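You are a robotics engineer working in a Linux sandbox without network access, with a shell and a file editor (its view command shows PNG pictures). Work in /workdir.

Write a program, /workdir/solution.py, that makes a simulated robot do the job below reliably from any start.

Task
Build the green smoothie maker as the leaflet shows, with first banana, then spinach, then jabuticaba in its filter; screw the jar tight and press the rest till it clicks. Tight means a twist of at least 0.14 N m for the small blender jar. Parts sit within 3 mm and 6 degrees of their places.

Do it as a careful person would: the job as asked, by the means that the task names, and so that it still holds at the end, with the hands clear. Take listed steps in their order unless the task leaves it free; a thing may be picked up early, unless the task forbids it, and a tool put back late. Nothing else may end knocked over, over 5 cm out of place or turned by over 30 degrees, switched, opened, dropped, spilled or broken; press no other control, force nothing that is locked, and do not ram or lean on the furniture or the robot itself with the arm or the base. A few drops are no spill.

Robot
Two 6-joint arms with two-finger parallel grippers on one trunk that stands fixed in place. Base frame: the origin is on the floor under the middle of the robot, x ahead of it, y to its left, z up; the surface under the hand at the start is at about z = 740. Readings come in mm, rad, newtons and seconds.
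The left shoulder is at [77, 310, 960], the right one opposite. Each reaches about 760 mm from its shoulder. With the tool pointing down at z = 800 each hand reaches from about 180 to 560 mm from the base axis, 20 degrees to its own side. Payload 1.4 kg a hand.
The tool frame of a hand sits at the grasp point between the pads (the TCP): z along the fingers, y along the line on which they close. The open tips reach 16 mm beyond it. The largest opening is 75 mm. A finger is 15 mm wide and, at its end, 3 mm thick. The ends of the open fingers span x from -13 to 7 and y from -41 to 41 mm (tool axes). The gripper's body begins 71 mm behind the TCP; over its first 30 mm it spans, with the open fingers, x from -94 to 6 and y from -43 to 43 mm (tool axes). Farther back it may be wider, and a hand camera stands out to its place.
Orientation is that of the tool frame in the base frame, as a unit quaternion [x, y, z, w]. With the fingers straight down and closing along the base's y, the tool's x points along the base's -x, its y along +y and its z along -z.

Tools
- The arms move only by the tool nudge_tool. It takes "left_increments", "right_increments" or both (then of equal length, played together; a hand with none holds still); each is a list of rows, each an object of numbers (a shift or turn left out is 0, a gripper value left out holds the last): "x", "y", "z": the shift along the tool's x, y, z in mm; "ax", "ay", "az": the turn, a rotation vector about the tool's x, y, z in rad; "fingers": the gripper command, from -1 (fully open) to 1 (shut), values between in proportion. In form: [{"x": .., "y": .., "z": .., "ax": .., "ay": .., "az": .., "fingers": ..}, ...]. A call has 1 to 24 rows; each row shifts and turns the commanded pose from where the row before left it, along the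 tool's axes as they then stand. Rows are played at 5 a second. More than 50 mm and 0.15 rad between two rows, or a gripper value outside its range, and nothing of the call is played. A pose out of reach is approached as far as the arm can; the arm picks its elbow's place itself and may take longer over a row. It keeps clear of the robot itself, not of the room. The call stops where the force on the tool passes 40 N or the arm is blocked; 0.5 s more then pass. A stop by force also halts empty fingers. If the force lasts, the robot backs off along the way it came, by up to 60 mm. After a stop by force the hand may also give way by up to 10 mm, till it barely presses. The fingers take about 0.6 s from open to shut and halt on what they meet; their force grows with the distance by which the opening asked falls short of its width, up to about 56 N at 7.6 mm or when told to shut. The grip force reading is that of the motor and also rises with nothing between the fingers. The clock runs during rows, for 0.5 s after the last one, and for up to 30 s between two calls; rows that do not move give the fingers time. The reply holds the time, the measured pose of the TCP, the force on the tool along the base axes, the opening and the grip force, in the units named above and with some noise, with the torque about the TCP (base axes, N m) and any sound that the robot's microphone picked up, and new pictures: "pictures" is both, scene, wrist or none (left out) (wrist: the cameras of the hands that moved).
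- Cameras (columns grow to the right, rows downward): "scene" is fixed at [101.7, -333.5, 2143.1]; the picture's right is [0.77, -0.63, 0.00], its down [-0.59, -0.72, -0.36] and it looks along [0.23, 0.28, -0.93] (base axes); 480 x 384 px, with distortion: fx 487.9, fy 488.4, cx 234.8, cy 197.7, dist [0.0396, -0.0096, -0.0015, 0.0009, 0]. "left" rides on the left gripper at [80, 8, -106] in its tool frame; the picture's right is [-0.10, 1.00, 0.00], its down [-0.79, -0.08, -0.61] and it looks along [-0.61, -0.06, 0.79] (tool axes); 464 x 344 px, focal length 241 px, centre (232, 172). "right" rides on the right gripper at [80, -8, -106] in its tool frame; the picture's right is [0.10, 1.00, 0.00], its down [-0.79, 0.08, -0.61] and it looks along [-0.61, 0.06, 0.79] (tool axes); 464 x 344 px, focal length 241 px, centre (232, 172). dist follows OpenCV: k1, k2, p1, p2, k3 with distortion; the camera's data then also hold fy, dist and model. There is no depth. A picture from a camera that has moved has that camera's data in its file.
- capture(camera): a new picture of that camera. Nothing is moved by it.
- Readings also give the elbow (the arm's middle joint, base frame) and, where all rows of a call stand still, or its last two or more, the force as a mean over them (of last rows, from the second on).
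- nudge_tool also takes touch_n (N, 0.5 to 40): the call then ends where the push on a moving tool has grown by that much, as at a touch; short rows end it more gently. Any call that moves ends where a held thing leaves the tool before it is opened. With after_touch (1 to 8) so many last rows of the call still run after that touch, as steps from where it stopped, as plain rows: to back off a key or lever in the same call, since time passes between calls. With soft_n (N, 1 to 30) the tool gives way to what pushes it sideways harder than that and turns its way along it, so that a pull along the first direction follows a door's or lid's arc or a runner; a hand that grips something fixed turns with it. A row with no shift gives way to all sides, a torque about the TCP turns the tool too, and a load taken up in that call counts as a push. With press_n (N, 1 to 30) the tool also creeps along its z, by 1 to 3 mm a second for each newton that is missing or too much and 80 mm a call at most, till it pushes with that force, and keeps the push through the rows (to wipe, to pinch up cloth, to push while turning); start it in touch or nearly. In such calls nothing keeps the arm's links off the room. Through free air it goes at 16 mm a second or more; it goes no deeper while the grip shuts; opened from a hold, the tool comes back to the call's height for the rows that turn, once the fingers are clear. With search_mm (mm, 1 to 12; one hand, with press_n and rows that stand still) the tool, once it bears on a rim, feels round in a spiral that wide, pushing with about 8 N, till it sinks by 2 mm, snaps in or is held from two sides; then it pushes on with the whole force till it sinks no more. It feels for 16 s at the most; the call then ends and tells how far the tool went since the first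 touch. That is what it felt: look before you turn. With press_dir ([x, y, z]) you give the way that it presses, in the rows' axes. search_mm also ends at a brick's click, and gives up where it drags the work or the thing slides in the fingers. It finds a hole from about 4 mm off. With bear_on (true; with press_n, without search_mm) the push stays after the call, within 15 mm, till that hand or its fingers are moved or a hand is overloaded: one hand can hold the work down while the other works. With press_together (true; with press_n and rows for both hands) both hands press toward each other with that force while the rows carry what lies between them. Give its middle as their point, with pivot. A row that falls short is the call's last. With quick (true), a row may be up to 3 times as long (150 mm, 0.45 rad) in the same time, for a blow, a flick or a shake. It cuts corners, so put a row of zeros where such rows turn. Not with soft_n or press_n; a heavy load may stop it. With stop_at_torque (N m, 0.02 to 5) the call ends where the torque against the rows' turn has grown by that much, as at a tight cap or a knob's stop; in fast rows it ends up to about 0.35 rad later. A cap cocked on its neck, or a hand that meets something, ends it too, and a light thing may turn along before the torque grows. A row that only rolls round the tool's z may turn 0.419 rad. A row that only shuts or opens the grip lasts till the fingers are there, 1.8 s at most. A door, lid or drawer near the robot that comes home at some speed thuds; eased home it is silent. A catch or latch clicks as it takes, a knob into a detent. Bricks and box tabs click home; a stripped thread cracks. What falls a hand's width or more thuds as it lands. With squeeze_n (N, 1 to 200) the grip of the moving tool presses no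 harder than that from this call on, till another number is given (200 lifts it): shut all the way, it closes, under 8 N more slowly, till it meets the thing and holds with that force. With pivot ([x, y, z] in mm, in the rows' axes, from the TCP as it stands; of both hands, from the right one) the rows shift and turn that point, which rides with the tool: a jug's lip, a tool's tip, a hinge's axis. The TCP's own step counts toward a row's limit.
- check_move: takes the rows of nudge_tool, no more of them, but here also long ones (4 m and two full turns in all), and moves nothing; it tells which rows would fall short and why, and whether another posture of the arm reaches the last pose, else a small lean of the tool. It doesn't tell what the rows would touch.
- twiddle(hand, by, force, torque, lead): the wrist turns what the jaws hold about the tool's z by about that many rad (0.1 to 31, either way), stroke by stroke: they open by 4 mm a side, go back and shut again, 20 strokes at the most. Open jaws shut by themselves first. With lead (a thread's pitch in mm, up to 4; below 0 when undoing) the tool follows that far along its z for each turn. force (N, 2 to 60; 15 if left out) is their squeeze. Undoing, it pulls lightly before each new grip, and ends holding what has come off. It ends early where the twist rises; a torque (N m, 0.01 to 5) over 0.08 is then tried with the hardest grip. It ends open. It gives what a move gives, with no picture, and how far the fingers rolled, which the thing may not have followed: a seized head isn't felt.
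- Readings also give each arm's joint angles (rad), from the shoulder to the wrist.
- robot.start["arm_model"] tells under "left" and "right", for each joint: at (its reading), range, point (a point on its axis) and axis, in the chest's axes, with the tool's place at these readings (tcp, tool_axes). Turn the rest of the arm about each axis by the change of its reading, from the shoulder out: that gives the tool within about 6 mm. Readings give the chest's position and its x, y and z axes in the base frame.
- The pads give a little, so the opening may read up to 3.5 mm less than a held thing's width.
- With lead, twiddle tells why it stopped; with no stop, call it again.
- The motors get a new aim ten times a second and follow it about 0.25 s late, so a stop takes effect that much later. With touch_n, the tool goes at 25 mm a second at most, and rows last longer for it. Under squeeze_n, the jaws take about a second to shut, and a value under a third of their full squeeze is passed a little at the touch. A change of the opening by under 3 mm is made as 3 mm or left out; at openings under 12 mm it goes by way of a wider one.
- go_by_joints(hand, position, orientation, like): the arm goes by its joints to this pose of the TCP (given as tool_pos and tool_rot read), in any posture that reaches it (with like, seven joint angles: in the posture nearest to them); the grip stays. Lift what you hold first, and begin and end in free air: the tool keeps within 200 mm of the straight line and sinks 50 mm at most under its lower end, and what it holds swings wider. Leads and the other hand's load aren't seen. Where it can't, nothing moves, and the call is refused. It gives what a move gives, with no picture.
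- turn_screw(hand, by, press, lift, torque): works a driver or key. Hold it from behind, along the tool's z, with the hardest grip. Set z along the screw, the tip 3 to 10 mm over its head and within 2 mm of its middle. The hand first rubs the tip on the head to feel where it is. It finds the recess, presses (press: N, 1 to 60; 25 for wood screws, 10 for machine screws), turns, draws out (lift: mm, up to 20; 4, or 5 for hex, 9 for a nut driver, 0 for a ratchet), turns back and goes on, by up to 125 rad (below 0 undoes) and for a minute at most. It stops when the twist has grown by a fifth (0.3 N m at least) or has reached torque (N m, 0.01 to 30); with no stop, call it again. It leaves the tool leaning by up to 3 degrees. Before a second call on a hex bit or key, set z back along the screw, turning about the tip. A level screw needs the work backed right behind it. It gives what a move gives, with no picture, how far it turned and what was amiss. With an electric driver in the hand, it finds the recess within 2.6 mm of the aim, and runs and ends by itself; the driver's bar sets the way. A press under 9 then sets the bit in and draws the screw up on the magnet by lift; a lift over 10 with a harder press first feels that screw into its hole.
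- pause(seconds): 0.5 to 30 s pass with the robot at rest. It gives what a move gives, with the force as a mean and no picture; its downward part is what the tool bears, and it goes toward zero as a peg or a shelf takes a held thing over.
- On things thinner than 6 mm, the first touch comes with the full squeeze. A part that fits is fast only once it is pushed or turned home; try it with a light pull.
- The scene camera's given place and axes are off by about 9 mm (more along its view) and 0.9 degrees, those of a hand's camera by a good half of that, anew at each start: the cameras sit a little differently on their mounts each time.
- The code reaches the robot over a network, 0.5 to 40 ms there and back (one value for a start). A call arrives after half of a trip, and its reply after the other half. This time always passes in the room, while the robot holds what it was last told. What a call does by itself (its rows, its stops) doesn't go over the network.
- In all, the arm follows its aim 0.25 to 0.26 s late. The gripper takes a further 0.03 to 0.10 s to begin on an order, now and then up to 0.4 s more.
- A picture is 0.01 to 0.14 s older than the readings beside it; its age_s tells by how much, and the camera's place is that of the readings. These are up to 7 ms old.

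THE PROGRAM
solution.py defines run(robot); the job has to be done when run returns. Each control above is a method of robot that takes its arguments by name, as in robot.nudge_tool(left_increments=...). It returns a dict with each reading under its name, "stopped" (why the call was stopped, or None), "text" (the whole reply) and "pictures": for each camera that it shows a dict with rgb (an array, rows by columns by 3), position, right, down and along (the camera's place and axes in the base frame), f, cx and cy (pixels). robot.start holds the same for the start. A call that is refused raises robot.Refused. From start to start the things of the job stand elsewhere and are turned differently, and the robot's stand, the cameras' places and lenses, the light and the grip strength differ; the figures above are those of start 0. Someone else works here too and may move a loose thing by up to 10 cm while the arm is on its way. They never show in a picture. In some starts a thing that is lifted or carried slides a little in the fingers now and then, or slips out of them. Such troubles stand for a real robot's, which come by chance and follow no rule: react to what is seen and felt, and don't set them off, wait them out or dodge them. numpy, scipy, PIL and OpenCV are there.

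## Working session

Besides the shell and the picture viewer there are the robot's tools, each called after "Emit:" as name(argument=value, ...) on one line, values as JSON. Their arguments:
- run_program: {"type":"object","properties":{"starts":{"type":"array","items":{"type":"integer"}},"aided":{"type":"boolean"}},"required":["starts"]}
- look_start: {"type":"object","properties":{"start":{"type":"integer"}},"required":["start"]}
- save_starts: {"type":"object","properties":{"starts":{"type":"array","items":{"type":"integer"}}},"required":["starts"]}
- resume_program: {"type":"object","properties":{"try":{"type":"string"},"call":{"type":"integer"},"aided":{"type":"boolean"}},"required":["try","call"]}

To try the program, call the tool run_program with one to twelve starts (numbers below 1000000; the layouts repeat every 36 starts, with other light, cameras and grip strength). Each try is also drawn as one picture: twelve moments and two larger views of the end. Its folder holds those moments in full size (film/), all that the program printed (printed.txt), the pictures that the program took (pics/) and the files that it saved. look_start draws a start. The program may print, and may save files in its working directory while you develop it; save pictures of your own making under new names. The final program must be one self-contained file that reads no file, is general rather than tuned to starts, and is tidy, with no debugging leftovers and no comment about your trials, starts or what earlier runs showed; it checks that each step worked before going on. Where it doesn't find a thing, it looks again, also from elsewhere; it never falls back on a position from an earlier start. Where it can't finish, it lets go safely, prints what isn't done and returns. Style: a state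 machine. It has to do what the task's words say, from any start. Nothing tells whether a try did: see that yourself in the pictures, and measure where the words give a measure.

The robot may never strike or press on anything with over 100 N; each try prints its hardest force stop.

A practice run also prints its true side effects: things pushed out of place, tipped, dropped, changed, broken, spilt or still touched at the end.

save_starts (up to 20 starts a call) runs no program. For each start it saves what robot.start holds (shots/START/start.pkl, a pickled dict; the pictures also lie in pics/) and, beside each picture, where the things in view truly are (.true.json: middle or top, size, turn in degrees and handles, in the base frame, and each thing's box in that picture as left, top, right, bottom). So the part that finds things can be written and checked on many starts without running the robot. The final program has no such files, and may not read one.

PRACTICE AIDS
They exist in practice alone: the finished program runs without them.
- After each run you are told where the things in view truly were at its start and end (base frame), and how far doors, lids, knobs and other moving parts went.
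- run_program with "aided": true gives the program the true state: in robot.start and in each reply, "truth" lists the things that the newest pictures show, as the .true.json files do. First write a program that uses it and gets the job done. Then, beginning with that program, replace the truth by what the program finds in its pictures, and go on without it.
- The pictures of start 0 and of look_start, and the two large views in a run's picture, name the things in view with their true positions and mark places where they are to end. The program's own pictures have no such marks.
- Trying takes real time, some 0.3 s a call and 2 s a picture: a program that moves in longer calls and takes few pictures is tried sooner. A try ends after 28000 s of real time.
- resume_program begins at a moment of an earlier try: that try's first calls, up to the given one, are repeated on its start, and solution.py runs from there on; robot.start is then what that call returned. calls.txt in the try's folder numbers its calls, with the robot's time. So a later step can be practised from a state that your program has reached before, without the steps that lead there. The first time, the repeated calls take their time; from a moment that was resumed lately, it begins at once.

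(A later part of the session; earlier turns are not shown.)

```bash
cd /workdir && cat src/a_geometry.py src/b_shapes.py src/c_vision.py
```

```text
"""Builds the smoothie maker of the leaflet, part by part, on its motor base.

All parts are round, so they are found and followed by fitting their known rims to the edges in
the hand cameras' pictures. The same fit tells how far each arm truly lies from its readings.
Lengths are in mm, in the base frame unless a name says otherwise.
"""
from copy import copy
from dataclasses import dataclass
from enum import Enum, auto
from itertools import product

import cv2
import numpy as np
from scipy.linalg import block_diag
from scipy.spatial.transform import Rotation

UP = np.array([0.0, 0.0, 1.0])
SIDES = ("left", "right")
TABLE_Z = 740.0
BOARD_Z = 748.0
RIB_Z = 755.0
DECK_Z = 832.0


# ---------------------------------------------------------------- geometry

def unit(v):
    return v / np.maximum(np.linalg.norm(v, axis=-1, keepdims=True), 1e-9)


def turn(rotvec):
    return cv2.Rodrigues(np.asarray(rotvec, float))[0]


def rotvec_of(rotation):
    return Rotation.from_matrix(rotation).as_rotvec()


def pose_of(rotation=np.eye(3), position=(0, 0, 0)):
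    pose = np.eye(4)
    pose[:3, :3], pose[:3, 3] = rotation, position
    return pose


def inverse(pose):
    return pose_of(pose[:3, :3].T, -pose[:3, :3].T @ pose[:3, 3])


def carry(pose, points):
    return np.asarray(points, float) @ pose[:3, :3].T + pose[:3, 3]


def shifted(pose, shift):
    return pose_of(pose[:3, :3], pose[:3, 3] + shift)


def turned_about(point, rotvec):
    """The motion that turns everything by rotvec about the point."""
    rotation = turn(rotvec)
    return pose_of(rotation, point - rotation @ point)


def displaced(pose, change):
    """The pose shifted by the first three numbers and turned in place by the last three."""
    return pose_of(turn(change[3:]) @ pose[:3, :3], pose[:3, 3] + change[:3])


def change_between(start, end):
    return np.r_[end[:3, 3] - start[:3, 3], rotvec_of(end[:3, :3] @ start[:3, :3].T)]


def twist_at(point, axes=np.eye(3)):
    """Maps a shift and a turn at the point, in these axes, to a twist about the origin."""
    return np.block([[axes, np.cross(point, axes.T).T], [np.zeros((3, 3)), axes]])


def heading(yaw):
    return np.array([np.cos(yaw), np.sin(yaw), 0.0])


def bearing(vector):
    return np.arctan2(vector[1], vector[0])


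def wrapped(angle):
    return (angle + np.pi) % (2 * np.pi) - np.pi


def tilt_of(pose):
    """Degrees between a part's axis and the vertical."""
    return np.degrees(np.arccos(np.clip(pose[2, 2], -1, 1)))


def leaning(yaw, pitch):
    """Tool axes with the fingers swung from straight down by pitch (degrees) toward yaw (rad)."""
    return turn(yaw * UP) @ turn([0, -np.radians(pitch), 0]) @ np.diag([-1.0, 1.0, -1.0])


class Chain:
    """The kinematics of one arm."""
    JOINTS = [0, 1, 3, 4, 5, 6]
    LEVER = 200.0
    STRAIGHTEST = 0.55      # rad; an elbow that is bent less makes the arm swing

    def __init__(self, model, chest):
        self.home = np.array(model["at"])[self.JOINTS]
        self.limits = np.array(model["range"])[self.JOINTS]
        self.limits[2, 0] = self.STRAIGHTEST
        self.points = np.array(model["point"])[self.JOINTS] + chest
        self.axes = unit(np.array(model["axis"])[self.JOINTS])
        axes = Rotation.from_matrix(np.array(model["tool_axes"]).T).as_matrix()
        self.tool = pose_of(axes, np.array(model["tcp"]) + chest)

    def forward(self, angles):
        """The tool's pose, and a point on each joint's axis and its direction."""
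        pose, points, axes = np.eye(4), [], []
        for point, axis, change in zip(self.points, self.axes, angles - self.home):
            points.append(carry(pose, point))
            axes.append(pose[:3, :3] @ axis)
            pose = pose @ turned_about(point, axis * change)
        return pose @ self.tool, np.array(points), np.array(axes)

    def solve(self, goal, angles, offset):
        """The joint angles nearest to the goal, and by how much they miss it."""
        for _ in range(60):
            pose, points, axes = self.forward(angles)
            miss = change_between(pose, goal) * np.repeat([1, self.LEVER], 3)
            if np.linalg.norm(miss) < 0.02:
                break
            slopes = np.hstack([np.cross(axes, pose[:3, 3] - points), self.LEVER * axes])
            step = np.linalg.solve(slopes @ slopes.T + 10 * np.eye(6), slopes @ miss)
            angles = np.clip(angles + step * min(1, 0.3 / np.abs(step).max()), *self.limits.T + offset)
        return angles, np.linalg.norm(miss)


# ---------------------------------------------------------------- the parts

class Shape:
    """A round part. Each of its profiles runs anticlockwise through corners (radius, height above the foot)."""

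    def __init__(self, colour, rests_at, *profiles, housing=(), bulk=(), rubber=False):
        self.colour, self.rests_at, self.rubber = colour, rests_at, rubber
        self.profile = corners = np.vstack(profiles).astype(float)
        self.radius, self.height = corners.max(0)
        self.bulk = bulk or [(self.radius, self.height)]
        following = np.concatenate([np.roll(ring, -1) for ring in
                                    np.split(np.arange(len(corners)), np.cumsum([len(p) for p in profiles])[:-1])])
        self.following = following
        sides = corners[following] - corners
        normals = unit(sides[:, ::-1] * (1, -1))
        earlier = normals[np.argsort(following)]
        rims, walls = [], []
        for i, (corner, side, before, after) in enumerate(zip(corners, sides, earlier, normals)):
            if corner[0] > 0 and before[0] * after[1] > before[1] * after[0]:
                angles = np.linspace(0, 2 * np.pi, int(max(48, 1.7 * corner[0])), endpoint=False)
                rims += [(*corner, *before, *after, angle, i) for angle in angles]
            if after[0] > 0.1:
                count = int(np.clip(np.linalg.norm(side) / 2.5, 1, 30))
                walls += [(*(corner + side * (k + 0.5) / count), *after, i + 100) for k in range(count)]
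        rims, self.walls = np.array(rims), np.array(walls)
        self.rims, self.before, self.after = (spun(rims[:, k:k + 2], rims[:, 6]) for k in (0, 2, 4))
        self.rim_labels = rims[:, 7]
        core = np.abs(corners - 0.3 * (normals + earlier) * (corners[:, :1] > 0))
        self.own = np.c_[core, core[following]]
        self.skin = np.vstack([self.own[:0 if colour == "glass" else None]] + [(*a, *b) for a, b in zip(housing, housing[1:])])

    def edges(self, eye):
        """Points on the edges as seen from eye, the way across each edge, and whether that way leads outward."""
        faces = sum((((eye - self.rims) * normals).sum(1) > 0).astype(int) for normals in (self.before, self.after))
        kept = (faces == 1) | (faces == 2) & ((self.before * self.after).sum(1) < 0.5)
        rims = self.rims[kept]
        across = unit(np.cross(np.cross(UP, rims), eye - rims))
        across *= np.sign((across * (self.before + self.after)[kept]).sum(1) + 1e-9)[:, None]
        radius, z, out, up = self.walls.T[:4]
        graze = (radius - up * (eye[2] - z) / out) / np.hypot(*eye[:2])
        walls, graze = np.tile(self.walls[abs(graze) < 1], (2, 1)), np.arccos(graze[abs(graze) < 1])
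        angles = bearing(eye) + np.r_[graze, -graze]
        self.labels = np.r_[self.rim_labels[kept], walls[:, 4]].astype(int)
        return (np.vstack([rims, spun(walls[:, :2], angles)]), np.vstack([across, spun(walls[:, 2:4], angles)]),
                np.r_[faces[kept] == 1, np.ones(len(walls), bool)])


def spun(flat, angles):
    return np.c_[flat[:, 0] * np.cos(angles), flat[:, 0] * np.sin(angles), flat[:, 1]]


def ball(radius):
    angles = np.linspace(0, np.pi, 13)
    return np.round(radius * np.c_[np.sin(angles), 1 - np.cos(angles)], 3)


def rod(colour, radius, start, end):
    """A cylinder between two points (radius, height) beside a part's axis: its shape and its pose on the part."""
    out, up = np.subtract(end, start)
    length = np.hypot(out, up)
    return (Shape(colour, 0, [(0, 0), (radius, 0), (radius, length), (0, length)]),
            pose_of(turn([0, np.arctan2(out, up), 0]), (start[0], 0, start[1])))


def hidden_by(faces, pose, points):
    """Which points, in a camera's frame, lie behind these cone faces of a part that stands at pose."""
    starts, eye = carry(inverse(pose), points), inverse(pose)[:3, 3]
    rays = eye - starts
    r0, z0, r1, z1 = faces.T[:, :, None]
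    rise = z1 - z0 + 1e-3
    radius, growth = r0 + (r1 - r0) * (starts[:, 2] - z0) / rise, (r1 - r0) * rays[:, 2] / rise
    a = (rays[:, :2] ** 2).sum(1) - growth ** 2
    b = (rays[:, :2] * starts[:, :2]).sum(1) - radius * growth
    room = b ** 2 - a * ((starts[:, :2] ** 2).sum(1) - radius ** 2)
    cuts = (np.sqrt(np.abs(room)) * np.array([-1, 1])[:, None, None] - b) / (a + 1e-9)
    along = (starts[:, 2] + cuts * rays[:, 2] - z0) / rise
    return ((room > 0) & (cuts > 0) & (cuts < 1) & (along >= 0) & (along <= 1)).any((0, 1))


SHAPES = {
    "base": Shape("black", DECK_Z, [(50.4, 0.4), (54.6, 0), (54.5, 14), (53.2, 14), (50.4, 11)],
                  housing=[(66, -92), (66, -22), (57, -2), (0, -2)], bulk=[(55, 14), (82, -5)]),
    "clutch": Shape("orange", BOARD_Z, [(0, 0), (13, 0), (13, 11), (12.2, 17), (0, 17)]),
    "pad": Shape("blue", RIB_Z, [(18.6, 0), (49.9, 0), (49.9, 6), (18.6, 6)], rubber=True),
    "collar": Shape("black", BOARD_Z, [(16.7, 0), (47.4, 0), (49.3, 2), (49.3, 42), (42.7, 42), (40.7, 40), (40.7, 16), (16.7, 16)]),
    "impeller": Shape("metal", BOARD_Z, [(0, 0), (39.7, 0), (39.7, 4), (7, 4), (7, 22), (0, 22)]),
    "gasket": Shape("red", RIB_Z, [(31.6, 0), (39, 0), (40.1, 1.2), (40.1, 4), (31.6, 4)], rubber=True),
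    "jar": Shape("glass", BOARD_Z, [(0, 0), (35.5, 0), (39, 3.5), (38.5, 25), (50, 150), (0, 150)], bulk=[(51, 150), (90, 132)]),
    "filter": Shape("white", BOARD_Z, [(16, 0), (30.4, 0), (30.4, 16.7), (16, 16.7)],
                    [(16, 125), (21, 125), (21, 139), (18.5, 139), (16, 136.3)]),
    "banana": Shape("yellow", BOARD_Z, [(0, 0), (12, 0), (13.9, 2), (13.9, 38), (12, 40), (0, 40)]),
    "spinach": Shape("green", BOARD_Z + 2, ball(14.45)),
    "jabuticaba": Shape("purple", BOARD_Z + 2, ball(13.35)),
    "lid": Shape("black", BOARD_Z, [(17, 0), (43.7, 0), (47.8, 3.8), (47.8, 8), (52.7, 8), (52.7, 13), (23.9, 13), (23.9, 27), (18.2, 27), (17, 26)]),
    "cap": Shape("white", BOARD_Z, [(0, 0), (13.4, 0), (16.8, 1.7), (16.8, 12.2), (20.9, 12.2), (20.9, 26.3), (19.2, 28), (0, 28)]),
}

KNOB = [rod("bare", 12.7, (63, -45.5), (76, -45.5))]
HANDLE = [rod("white", 6.3, *ends) for ends in (((50, 134.5), (72, 133)), ((79, 124), (79, 82)), ((43, 63), (72, 75)))]


# ---------------------------------------------------------------- pictures

# One finger's outline as its camera sees it: tool x, distance from the gripping face, tool z.
FINGER = np.array([(-47.1, 1.4, -38), (-31.7, 0.8, -18), (-14.5, -0.2, 2), (-2.8, -0.3, 14.5), (6.9, 0, 15.2),
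                   (7.5, 2.3, 15), (7.9, 4.7, 0), (7.9, 6.9, -12), (8.3, 10.5, -22), (8.4, 18, -40)])
FINGER_ROOT = np.array([(8, 28, -66), (8, -2, -66), (-70, -2, -66)])
PALM = np.array([(8, -70, -57), (8, 70, -57), (8, 70, -100), (8, -70, -100)])
BODY = np.array(list(product((8, -80), (-45, 45), (-66, -170))))

# Weights on log(red / green), log(blue / green) and log(brightness): a clear border of the colour is a step of 1.
HUES = {"black": (0, 0, -2.5), "blue": (-2, 2, 0), "red": (2.5, 0, 0), "orange": (2, -2, 0), "yellow": (-5, -7, 0),
        "green": (-3, -2, -0.5), "purple": (2.5, 2.5, -0.5), "white": (-7, 7, 0), "glass": (-9, 9, 0), "bare": (2.5, 0, 0)}

# The ranges of the same three values within each colour, the first two counted from the grey of the gripper.
TINTS = {"black": ((-0.35, 0.15), (-0.25, 0.25), (0, 4.45)), "blue": ((-0.8, -0.2), (0.25, 0.9), (0, 6)),
         "red": ((0.6, 1.3), (-0.35, 0.25), (0, 6)), "orange": ((0.3, 0.7), (-1.1, -0.4), (0, 6)),
         "yellow": ((-0.08, 0.22), (-0.6, -0.22), (4.2, 6)), "green": ((-0.5, -0.13), (-0.8, -0.3), (0, 4.6)),
         "purple": ((0.13, 0.45), (0, 0.35), (0, 4.5)), "white": ((-0.2, 0.12), (-0.17, 0.25), (4.3, 6)),
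         "metal": ((-0.2, 0.12), (-0.17, 0.25), (4.2, 6)), "glass": ((-0.15, 0.1), (-0.22, 0.1), (4.5, 6))}


def sample(image, spots):
    spots = spots.astype(np.float32)
    return cv2.remap(image, spots[..., 0], spots[..., 1], cv2.INTER_LINEAR, borderMode=cv2.BORDER_REPLICATE)


def blurred(image, width):
    return cv2.GaussianBlur(image, (0, 0), width)


def gradient(image):
    return [cv2.Sobel(image, cv2.CV_32F, 1 - k, k) / 8 for k in (0, 1)]


def peak_offsets(steps, strength, score):
    """Per row, where the strength peaks at the best-scored step, between the steps."""
    rows, best = np.arange(len(score)), score[:, 1:-1].argmax(1) + 1
    before, at, after = (strength[rows, best + k] for k in (-1, 0, 1))
    between = np.clip(0.5 * (before - after) / np.minimum(before - 2 * at + after, -1e-6), -0.5, 0.5)
    return steps[best] + between * (steps[1] - steps[0]), best


class Picture:
    """A hand camera's picture, prepared for finding edges. Points are given in the camera's frame."""

    def __init__(self, data):
        self.focal, self.centre = data["f"], np.array([data["cx"], data["cy"]])
        axes = Rotation.from_matrix(np.array([data["right"], data["down"], data["along"]]).T).as_matrix()
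        self.given_pose = pose_of(axes, data["position"])
        self.rgb = blurred(data["rgb"].astype(np.float32), 0.6)
        self.rgb *= 120 / np.percentile(self.rgb[:200].mean(2), 70)
        logs = np.log(blurred(self.rgb, 0.7) + 8)
        self.logs = np.dstack([logs[..., 0] - logs[..., 1], logs[..., 2] - logs[..., 1], logs.max(2)])
        self.covered = np.zeros(self.rgb.shape[:2], bool)
        self.fields = {}

    def project(self, points):
        return points[..., :2] / np.maximum(points[..., 2:], 1) * self.focal + self.centre

    def normals(self, points, across):
        """The ways across the edges, in the picture."""
        rays = unit(points)
        return unit((across - rays * (across * rays).sum(1, keepdims=True))[:, :2])

    def slopes(self, points, normals, about=0):
        """How each point's picture moves along its normal with a shift, and with a turn about a point."""
        push = np.c_[normals, -(normals * points[:, :2]).sum(1) / points[:, 2]] * self.focal / points[:, 2:]
        return np.c_[push, np.cross(points - about, push)]

    def shows(self, spots):
        """Which spots lie in the picture and beside the gripper."""
        height, width = self.covered.shape
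        column, row = np.clip(spots[..., 0], 0, width - 1), np.clip(spots[..., 1], 0, height - 1)
        inside = (column > 2) & (column < width - 3) & (row > 2) & (row < height - 3)
        return inside & ~self.covered[row.astype(int), column.astype(int)]

    def cover_gripper(self, pose, opening, body):
        """Leaves out what a gripper at this pose before the camera hides."""
        mask = np.zeros(self.covered.shape, np.uint8)
        pieces = [body]
        for sign in (1, -1):
            for piece in (FINGER[1:8], np.vstack([FINGER[[0, 1, 7, 8, 9]], FINGER_ROOT])):
                pieces.append((piece + (0, opening / 2, 0)) * (1, sign, 1))
        for piece in pieces:
            corners = carry(pose, piece)
            if corners[:, 2].min() > 15:
                cv2.fillConvexPoly(mask, cv2.convexHull(self.project(corners).round().astype(np.int32)), 1)
        self.covered |= cv2.dilate(mask, np.ones((7, 7), np.uint8)) > 0

    def hue(self, colour):
        return self.logs @ np.float32(HUES[colour])

    def tinted(self, points, colour):
        """The share of the points that have about this colour, among those that the picture shows."""
        spots = self.project(points)
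        grey = np.median(self.logs[-22:, 180:290], (0, 1)) * (1, 1, 0)
        values, (low, high) = sample(self.logs, spots[None])[0] - grey, np.transpose(TINTS[colour])
        shown = self.shows(spots)
        return ((values > low - 0.04) & (values < high + 0.04)).all(1)[shown].sum() / max(shown.sum(), 1)

    def field(self, colour):
        """Per pixel, the way out of the colour; without a colour, the way across any edge, at twice its angle."""
        if colour not in self.fields:
            if colour:
                field = -3.2 * np.dstack(gradient(blurred(self.hue(colour), 0.7)))
            else:
                right, down = gradient(np.sqrt(self.rgb + 4))
                field = np.dstack([(right ** 2 - down ** 2).sum(2), 2 * (right * down).sum(2)]) / 0.15
            field = field / np.sqrt(0.25 + (field ** 2).sum(2, keepdims=True))
            self.fields[colour] = blurred(field * ~self.covered[..., None], 0.9)
        return self.fields[colour]

    def match(self, spots, normals, outward, colour):
        """How well edges with these normals lie at each set of spots, from 0 to about 1."""
        doubled = np.c_[normals[:, 0] ** 2 - normals[:, 1] ** 2, 2 * normals[:, 0] * normals[:, 1]]
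        shown = self.shows(spots)
        total = 0.5 * ((sample(self.field(None), spots) * doubled).sum(2) * shown).sum(1)
        if outward.any():
            along = (sample(self.field(colour), spots[:, outward]) * normals[outward]).sum(2)
            total += (along * shown[:, outward]).sum(1)
        weights = 0.5 + outward
        return total / (0.7 * shown @ weights + 0.3 * weights.sum())

    def nearest_edges(self, spots, normals, outward, colour, reach):
        """How far along its normal from each spot an edge lies, and how clear that edge is (0 to 1)."""
        steps = np.arange(-reach - 0.5, reach + 0.6, 0.5)
        beside = np.c_[-normals[:, 1], normals[:, 0]][:, None]

        def step_in(image, span):
            return sum(sign * sample(image, spots[:, None] + k * beside + normals[:, None] * (steps[:, None] - sign * span))
                       for k in (-1, 0, 1) for sign in (1, -1)) / 3

        strength = np.linalg.norm(step_in(self.rgb, 0.6), axis=-1) / 12
        level = sample(self.rgb, spots[:, None] + normals[:, None] * steps[:, None]).mean(2)
        clear = np.clip((strength * np.sqrt(120 / (level + 10)) - 0.25) / 0.6, 0, 1)
        score = np.tanh(strength / 1.5)
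        if outward.any():
            fall = step_in(self.hue(colour), 2.5 if colour == "glass" else 1.5)[outward]
            if colour == "glass":
                strength[outward], clear[outward], score[outward] = fall, 1, 1
            least = 0.6 if colour == "white" else 0
            clear[outward] *= np.clip((fall - 0.15) / 0.35, least, 1)
            score[outward] *= np.maximum(np.tanh(fall), least)
        clear *= (strength >= np.roll(strength, 1, 1)) & (strength > np.roll(strength, -1, 1))
        offsets, best = peak_offsets(steps, strength, score * (clear > 0) * np.exp(-0.5 * (steps / (0.7 * reach)) ** 2))
        return offsets, clear[np.arange(len(best)), best]


def fit_mount(pictures, mount, opening):
    """Where the camera truly sits on the tool, from the open fingers' outlines."""
    share = (np.arange(7)[:, None, None] + 0.5) / 7
    along = np.tile(np.diff(FINGER, axis=0), (7, 1))
    points = (FINGER[:-1] + share * np.diff(FINGER, axis=0)).reshape(-1, 3) + (0, opening / 2, 0)
    points = carry(inverse(mount), np.vstack([points, points * (1, -1, 1)]))
    along = np.vstack([along, -along * (1, -1, 1)]) @ mount[:3, :3]
    lens, light = pictures[0], np.mean([np.sqrt(p.rgb.mean(2) + 4) for p in pictures], 0)
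    normals = lens.normals(points, np.cross(along, points))
    shifts = np.array(list(product(np.arange(-15, 15.1, 1.5), repeat=3)))
    spots = lens.project(points + shifts[:, None])
    steps = sample(light, spots + 2 * normals) - sample(light, spots - 2 * normals)
    error = np.r_[shifts[np.minimum(steps, 2.5).sum(1).argmax()], 0, 0, 0]
    prior = np.diag(1 / np.r_[[4.0] * 3, [0.008] * 3] ** 2)
    for reach in (4, 3, 3, 2, 2, 1.5):
        moved = carry(pose_of(turn(error[3:]), error[:3]), points)
        normals, steps = lens.normals(moved, np.cross(along, moved)), np.arange(-reach - 0.5, reach + 0.6, 0.5)
        line = lens.project(moved)[:, None] + normals[:, None] * steps[:, None]
        strength = sample(light, line + 0.5 * normals[:, None]) - sample(light, line - 0.5 * normals[:, None])
        offsets, _ = peak_offsets(steps, strength, strength)
        weights = (strength.max(1) > 0.25) / (1 + (4 * offsets / reach) ** 2)
        slopes = lens.slopes(moved, normals)
        weighted = slopes.T * weights / 0.5
        error += np.linalg.solve(weighted @ slopes + prior, weighted @ offsets - prior @ error)
    return mount @ inverse(pose_of(turn(error[3:]), error[:3]))
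```

```bash
cd /workdir && cat src/d_belief.py
```

```text
# ---------------------------------------------------------------- where things are

LIMB_ERRORS = 27
ERRORS = LIMB_ERRORS * len(SIDES) + 6 * len(SHAPES)
SIZE_ERROR = 0.15
EDGE_ERROR = 0.0015     # rad
PALE_SHARES = {"glass": (0.24, 0.32), "white": (0.28, 0.45), "metal": (0.33, 0.5)}
BEARINGS = np.radians(np.arange(-180, 180, 2))


def spread(flat, up=None, tilt=0.0):
    """Standard deviations of a pose: sideways, upward, and of its tilt in degrees."""
    return np.r_[flat, flat, flat if up is None else up, np.radians([tilt, tilt, tilt])]


class Part:
    """A part, placed in the frame of what carries it: the room (None), the base or a hand."""

    def __init__(self, name, slot):
        self.name, self.shape, self.slot = name, SHAPES[name], slot
        self.carrier, self.local = None, None
        # The shares of its edges that have to fit where it is expected, and anywhere else.
        self.least_share, self.clear_share = PALE_SHARES.get(self.shape.colour, (0.36, 0.52))
        self.pale = self.shape.colour in PALE_SHARES

    @property
    def found(self):
        return self.local is not None

    @property
    def frame(self):
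        return self.carrier.pose if self.carrier else np.eye(4)

    @property
    def pose(self):
        return self.frame @ self.local

    @property
    def foot(self):
        return self.pose[:3, 3]

    @property
    def size_error(self):
        """The outline of glass is vague, and rubber gives in a grip."""
        if self.shape.rubber and isinstance(self.carrier, Limb):
            return 2.0
        return 1.0 if self.shape.colour == "glass" else SIZE_ERROR

    def motion(self):
        """The twist that each of the estimate's errors gives this part."""
        motion = self.carrier.motion() if self.carrier else np.zeros((6, ERRORS))
        motion[:, self.slot] = twist_at(self.foot, self.frame[:3, :3])
        return motion

    def correct(self, change):
        if self.found:
            self.local = displaced(self.local, change)


class Limb:
    """An arm's readings and their errors: each joint's offset, slope and play, the tool's seat and the arm's shift."""
    OFFSET = np.radians([1, 1, 1, 3.5, 3.5, 3.5])
    SLOPE = np.full(6, 0.01)
    PLAY = np.radians([0.05, 0.04, 0.04, 0.08, 0.06, 0.06])
    BACKLASH = np.array([0.0019, 0, 0, 0, 0, 0])
    TIP_ERROR = 4.0

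    def __init__(self, side, start, slot):
        self.side, self.slot = side, slot
        self.chain = Chain(start["arm_model"][side], np.array(start["chest position"]))
        self.errors = np.zeros(LIMB_ERRORS)
        self.offset, self.slope, self.play, self.seat, self.shift = np.split(self.errors, [6, 12, 18, 24])
        self.angles = self.chain.home
        self.read(start)
        self.mount = inverse(self.reading) @ Picture(start["pictures"][side]).given_pose

    def read(self, reply):
        self.reading = pose_of(Rotation.from_quat(reply[self.side + "_tool_rot"]).as_matrix(),
                               reply[self.side + "_tool_pos"])
        self.motors = np.array(reply[self.side + "_joint angles"])[Chain.JOINTS]
        self.angles = np.clip(self.angles, self.motors - self.BACKLASH, self.motors + self.BACKLASH)
        self.opening = reply[self.side + "_grip_width"]
        self.force = np.array(reply[self.side + "_ft_force"])
        self.torque = np.array(reply[self.side + "_wrist_torque"])

    def error(self, angles):
        return self.offset + self.play + self.slope * (angles - self.chain.home)

    @property
    def tool(self):
        """The true tool in the frame of the chain's last link."""
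        return inverse(self.chain.forward(self.motors)[0]) @ self.reading @ displaced(np.eye(4), self.seat)

    @property
    def pose(self):
        return shifted(self.chain.forward(self.angles + self.error(self.angles))[0] @ self.tool, self.shift)

    @property
    def camera(self):
        return self.pose @ self.mount

    def motion(self):
        pose, points, axes = self.chain.forward(self.angles + self.error(self.angles))
        joints = np.c_[np.cross(points + self.shift, axes), axes].T
        motion = np.zeros((6, ERRORS))
        motion[:, self.slot] = np.c_[joints, joints * (self.angles - self.chain.home), joints,
                                     twist_at(pose[:3, 3] + self.shift, pose[:3, :3]), np.eye(6, 3)]
        return motion

    def correct(self, change):
        self.errors += change

    def first_doubt(self):
        """The errors are large, but together they leave the tool's position about right."""
        tip = np.linalg.solve(twist_at(self.pose[:3, 3]), self.motion()[:, self.slot])[:3] / self.TIP_ERROR
        deviations = np.r_[self.OFFSET, self.SLOPE, self.PLAY, spread(1.2, tilt=0.3), 30, 30, 30]
        return np.linalg.inv(np.diag(deviations ** -2.0) + tip.T @ tip)

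    def view(self, picture):
        """This arm as it stood for the picture. It shares all later corrections of the errors."""
        view = copy(self)
        view.picture = picture
        return view


def visible_edges(shape, pose, others=()):
    """The edges that the other shapes do not hide, with the shape at this pose before the camera."""
    points, across, outward = shape.edges(inverse(pose)[:3, 3])
    points, across = carry(pose, points), across @ pose[:3, :3].T
    free = points[:, 2] > 40
    for other, place in [*others, (shape, pose)]:
        free &= ~hidden_by(other.skin, place, points)
        if other.colour == shape.colour:
            outward &= ~hidden_by(other.own, place, 2 * (points + 1.5 * across))
    shape.kept = shape.labels[free]
    return points[free], across[free], outward[free] & (shape.colour in HUES)


@dataclass
class Sighting:
    """A part fitted to a picture: the change to its pose before the camera, and the share of its edges that fit."""
    change: np.ndarray
    information: np.ndarray
    share: float = 0.0


class Belief:
    """The parts' poses and the arms' errors, with their joint uncertainty (a Kalman filter)."""

    def __init__(self, limbs):
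        self.limbs = limbs
        first = LIMB_ERRORS * len(limbs)
        self.parts = {name: Part(name, slice(first + 6 * i, first + 6 * i + 6)) for i, name in enumerate(SHAPES)}
        self.doubt = block_diag(*(limb.first_doubt() for limb in limbs), np.zeros((ERRORS - first, ERRORS - first)))

    def put(self, part, pose, deviations, carrier=None):
        """Starts the part's estimate anew, at a pose in its carrier's frame."""
        part.carrier, part.local = carrier, pose
        self.doubt[part.slot], self.doubt[:, part.slot] = 0, 0
        self.loosen(part, deviations)

    def loosen(self, part, deviations):
        """Allows for the part having moved; the deviations are in its own axes."""
        axes = np.kron(np.eye(2), part.local[:3, :3])
        self.doubt[part.slot, part.slot] += axes @ np.diag(np.square(deviations)) @ axes.T

    def note_move(self, limb, turned):
        """A joint's play is taken up anew whenever it turns."""
        kept = np.exp(-np.abs(turned) / 0.01)
        offset, play = (np.arange(6) + limb.slot.start + k for k in (0, 12))
        limb.play *= kept
        self.doubt[play] *= kept[:, None]
        self.doubt[:, play] *= kept
        self.doubt[play, play] += (1 - kept ** 2) * limb.PLAY ** 2
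        self.doubt[offset, offset] += (0.003 * turned) ** 2

    def before(self, view, part):
        """The part's pose before the camera, how it depends on the errors, and the doubt about it."""
        camera = view.camera
        pose = inverse(camera) @ part.pose
        slopes = np.linalg.solve(twist_at(part.foot, camera[:3, :3]), part.motion() - view.motion())
        lever = pose[:3, 2] * part.shape.height / 2
        middle, noise = pose[:3, 3] + lever, np.diag(spread(0.2, tilt=0.5) ** 2)
        size_error = np.hypot(part.size_error, EDGE_ERROR * np.linalg.norm(middle))
        noise[:3, :3] += np.outer(middle, middle) * (size_error / part.shape.radius) ** 2
        doubt = slopes @ self.doubt @ slopes.T + twist_at(lever) @ noise @ twist_at(lever).T
        return pose, slopes, doubt

    def neighbours(self, view, part):
        """The shapes and poses, before the camera, of the parts that lie about the same way."""
        to_camera = inverse(view.camera)
        way = unit(carry(to_camera @ part.pose, part.shape.height / 2 * UP))
        others = [(other.shape, to_camera @ other.pose) for other in self.parts.values() if other.found and other is not part]
        return [(shape, pose) for shape, pose in others
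                if np.linalg.norm(np.cross(carry(pose, shape.height / 2 * UP), way)) < 170]

    def shown_share(self, view, part):
        """How much of the part's outline the picture should show."""
        pose = inverse(view.camera) @ part.pose
        if pose[2, 3] < 0 or np.linalg.norm(pose[:3, 3]) > 600:
            return 0.0
        points = visible_edges(part.shape, pose, self.neighbours(view, part))[0]
        return view.picture.shows(view.picture.project(points)).sum() / max(len(visible_edges(part.shape, pose)[0]), 1)

    def rough_fit(self, picture, shape, pose, doubt, others):
        """The change, among those that the doubt allows, that lays the most edges on the picture's."""
        points, across, outward = (a[::2] for a in visible_edges(shape, pose, others))
        if len(points) < 8:
            return np.zeros(6), 0.0
        normals = picture.normals(points, across)
        root = np.linalg.cholesky(doubt)
        moves = picture.slopes(points, normals, pose[:3, 3]) @ root
        sizes, ways = np.linalg.eigh(moves.T @ moves / len(points))
        counts, pitch = np.full(6, ERRORS), 1.3
        while np.prod(2.0 * counts + 1) > 20000:
            counts, pitch = (3.2 * np.sqrt(np.abs(sizes)) / pitch + 0.3).astype(int), pitch * 1.1
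        grid = np.stack(np.meshgrid(*[np.arange(-n, n + 1) * 3.2 / (n + 0.5) for n in counts]), -1).reshape(-1, 6)
        grid = grid[(grid ** 2).sum(1) < 3.6 ** 2]
        changes = (grid @ (root @ ways).T).astype(np.float32)
        levers = np.cross(np.eye(3)[:, None], points - pose[:3, 3]).astype(np.float32)
        moved = points.astype(np.float32) + changes[:, None, :3] + np.tensordot(changes[:, 3:], levers, 1)
        scores = picture.match(picture.project(moved), normals, outward, shape.colour)
        best = (scores - 0.004 * (grid ** 2).sum(1)).argmax()
        return changes[best].astype(float), scores[best]

    def fit(self, view, part, beside=1000.0):
        """Fits the part to the picture, near where it is believed to be and at most about so far beside that."""
        pose, _, doubt = self.before(view, part)
        picture, others, prior, ray = view.picture, self.neighbours(view, part), np.linalg.inv(doubt), unit(pose[:3, 3])
        narrowed = np.linalg.inv(prior + np.pad(np.eye(3) - np.outer(ray, ray), (0, 3)) * (3 / beside) ** 2)
        change, score = self.rough_fit(picture, part.shape, pose, narrowed, others)
        share, information = 0.0, np.zeros((6, 6))
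        for reach in (4, 3, 3, 2, 2, 1.5) if score > 0.1 else ():
            place = displaced(pose, change)
            points, across, outward = visible_edges(part.shape, place, others)
            seen = picture.shows(picture.project(points))
            if seen.sum() < 20:
                return Sighting(change, information)
            points, across, outward = points[seen], across[seen], outward[seen]
            normals = picture.normals(points, across)
            offsets, clear = picture.nearest_edges(picture.project(points), normals, outward, part.shape.colour, reach)
            worth = np.where(outward, 1, 0.4)
            weights = worth * clear / (1 + (offsets / (0.25 * reach + 0.3)) ** 2) ** 2
            slopes = picture.slopes(points, normals, place[:3, 3])
            information = 2 * slopes.T * weights @ slopes
            change = change + np.linalg.solve(information + prior, 2 * slopes.T * weights @ offsets - prior @ change)
            share = weights.sum() / worth.sum()
        return Sighting(change, information, share)

    def accept(self, view, part, sighting):
        """Corrects all estimates by a sighting."""
        pose, slopes, doubt = self.before(view, part)
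        gain = self.doubt @ slopes.T @ np.linalg.inv(doubt)
        goal, miss = displaced(pose, slopes @ gain @ sighting.change), sighting.change
        for _ in range(3):
            for thing in [*self.limbs, *self.parts.values()]:
                thing.correct(gain[thing.slot] @ miss)
            miss = change_between(inverse(view.camera) @ part.pose, goal)
        self.doubt -= gain @ (doubt - np.linalg.inv(np.linalg.inv(doubt) + sighting.information)) @ gain.T
        self.doubt = (self.doubt + self.doubt.T) / 2

    def sight(self, view, part, leeway=3.0):
        """Tells whether the part is seen, and then corrects the estimates. It may have moved by about the leeway."""
        if not part.found or self.shown_share(view, part) < 0.2:
            return False
        sighting, doubt = self.fit(view, part), self.doubt.copy()
        if leeway:
            self.loosen(part, spread(leeway, tilt=leeway if part.carrier else 0.3))
            farther = self.fit(view, part)
            if farther.share > max(sighting.share + 0.1, part.clear_share):
                sighting = farther
            else:
                self.doubt = doubt
        if sighting.share > part.least_share:
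            self.accept(view, part, sighting)
        return sighting.share > part.least_share

    def likely_places(self, view, shape):
        """The few places on the table at which the picture looks most like the shape."""
        picture, to_camera, finds = view.picture, inverse(view.camera), []
        shifts = np.array([(x, y, 0) for x, y in product(np.arange(-24, 25, 2), repeat=2)])
        for x, y in product(range(200, 760, 50), range(-550, 560, 50)):
            pose = to_camera @ pose_of(position=(x, y, shape.rests_at))
            if np.linalg.norm(pose[:3, 3]) < 560 and picture.shows(picture.project(carry(pose, shape.height / 2 * UP))):
                points, across, outward = (a[::2] for a in visible_edges(shape, pose))
                if len(points) > 8:
                    spots = picture.project(points + (shifts @ pose[:3, :3].T)[:, None])
                    scores = picture.match(spots, picture.normals(points, across), outward, shape.colour)
                    finds.append((scores.max(), shifts[scores.argmax()] + (x, y, shape.rests_at)))
        return [place for score, place in sorted(finds, key=lambda find: -find[0])[:4] if score > 0.15]

    def evidence(self, view, part):
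        """How much the picture speaks for the part lying about where it was put; below 0 it speaks against."""
        if self.shown_share(view, part) < 0.45:
            return 0.0
        sighting = self.fit(view, part, beside=15)
        pose = displaced(inverse(view.camera) @ part.pose, sighting.change)
        points, across, _ = visible_edges(part.shape, pose, self.neighbours(view, part))
        tinted = view.picture.tinted(points - 2.5 * across, part.shape.colour) if sighting.share else 0
        return sighting.share * min(1, tinted / 0.4) - part.least_share

    def search(self, views, part, height_doubt):
        """Seeks the part all over the table. Tells whether it was found; if not, its estimate stays."""
        before, finds = (part.carrier, part.local, self.doubt.copy()), []
        others = [other for other in self.parts.values() if other.found and not other.carrier and other is not part]
        for place in [place for view in views for place in self.likely_places(view, part.shape)]:
            if (all(np.linalg.norm((other.foot - place)[:2]) > 0.7 * (other.shape.radius + part.shape.radius) for other in others)
                    and all(np.linalg.norm(tried - place) > 8 for _, tried in finds)):
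                self.put(part, pose_of(position=place), spread(100, height_doubt, 0.3))
                finds.append(([self.evidence(view, part) for view in views], place))
        votes, place = max(finds, key=lambda find: sum(find[0]), default=([], None))
        self.rating = sum(votes)
        if sum(votes) < part.clear_share - part.least_share:
            part.carrier, part.local, self.doubt = before
            return False
        self.put(part, pose_of(position=place), spread(100, height_doubt, 0.3))
        for vote, view in sorted(zip(votes, views), key=lambda pair: -pair[0]):
            if vote > 0:
                self.accept(view, part, self.fit(view, part, beside=15))
        return True

    def rate_bearings(self, view, part, rods):
        """How well the picture shows these rods on the part at each of BEARINGS."""
        picture, pose = view.picture, inverse(view.camera) @ pose_of(position=part.foot)
        others, scores = self.neighbours(view, part) + [(part.shape, pose)], np.zeros(len(BEARINGS))
        for (i, angle), (shape, place) in product(enumerate(BEARINGS), rods):
            points, across, outward = visible_edges(shape, pose @ pose_of(turn(angle * UP)) @ place, others)
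            if len(points) > 8:
                spots = picture.project(points) + np.array(list(product((-1, 0, 1), repeat=2)))[:, None]
                scores[i] += picture.match(spots, picture.normals(points, across), outward, shape.colour).max()
        return scores / len(rods)
```

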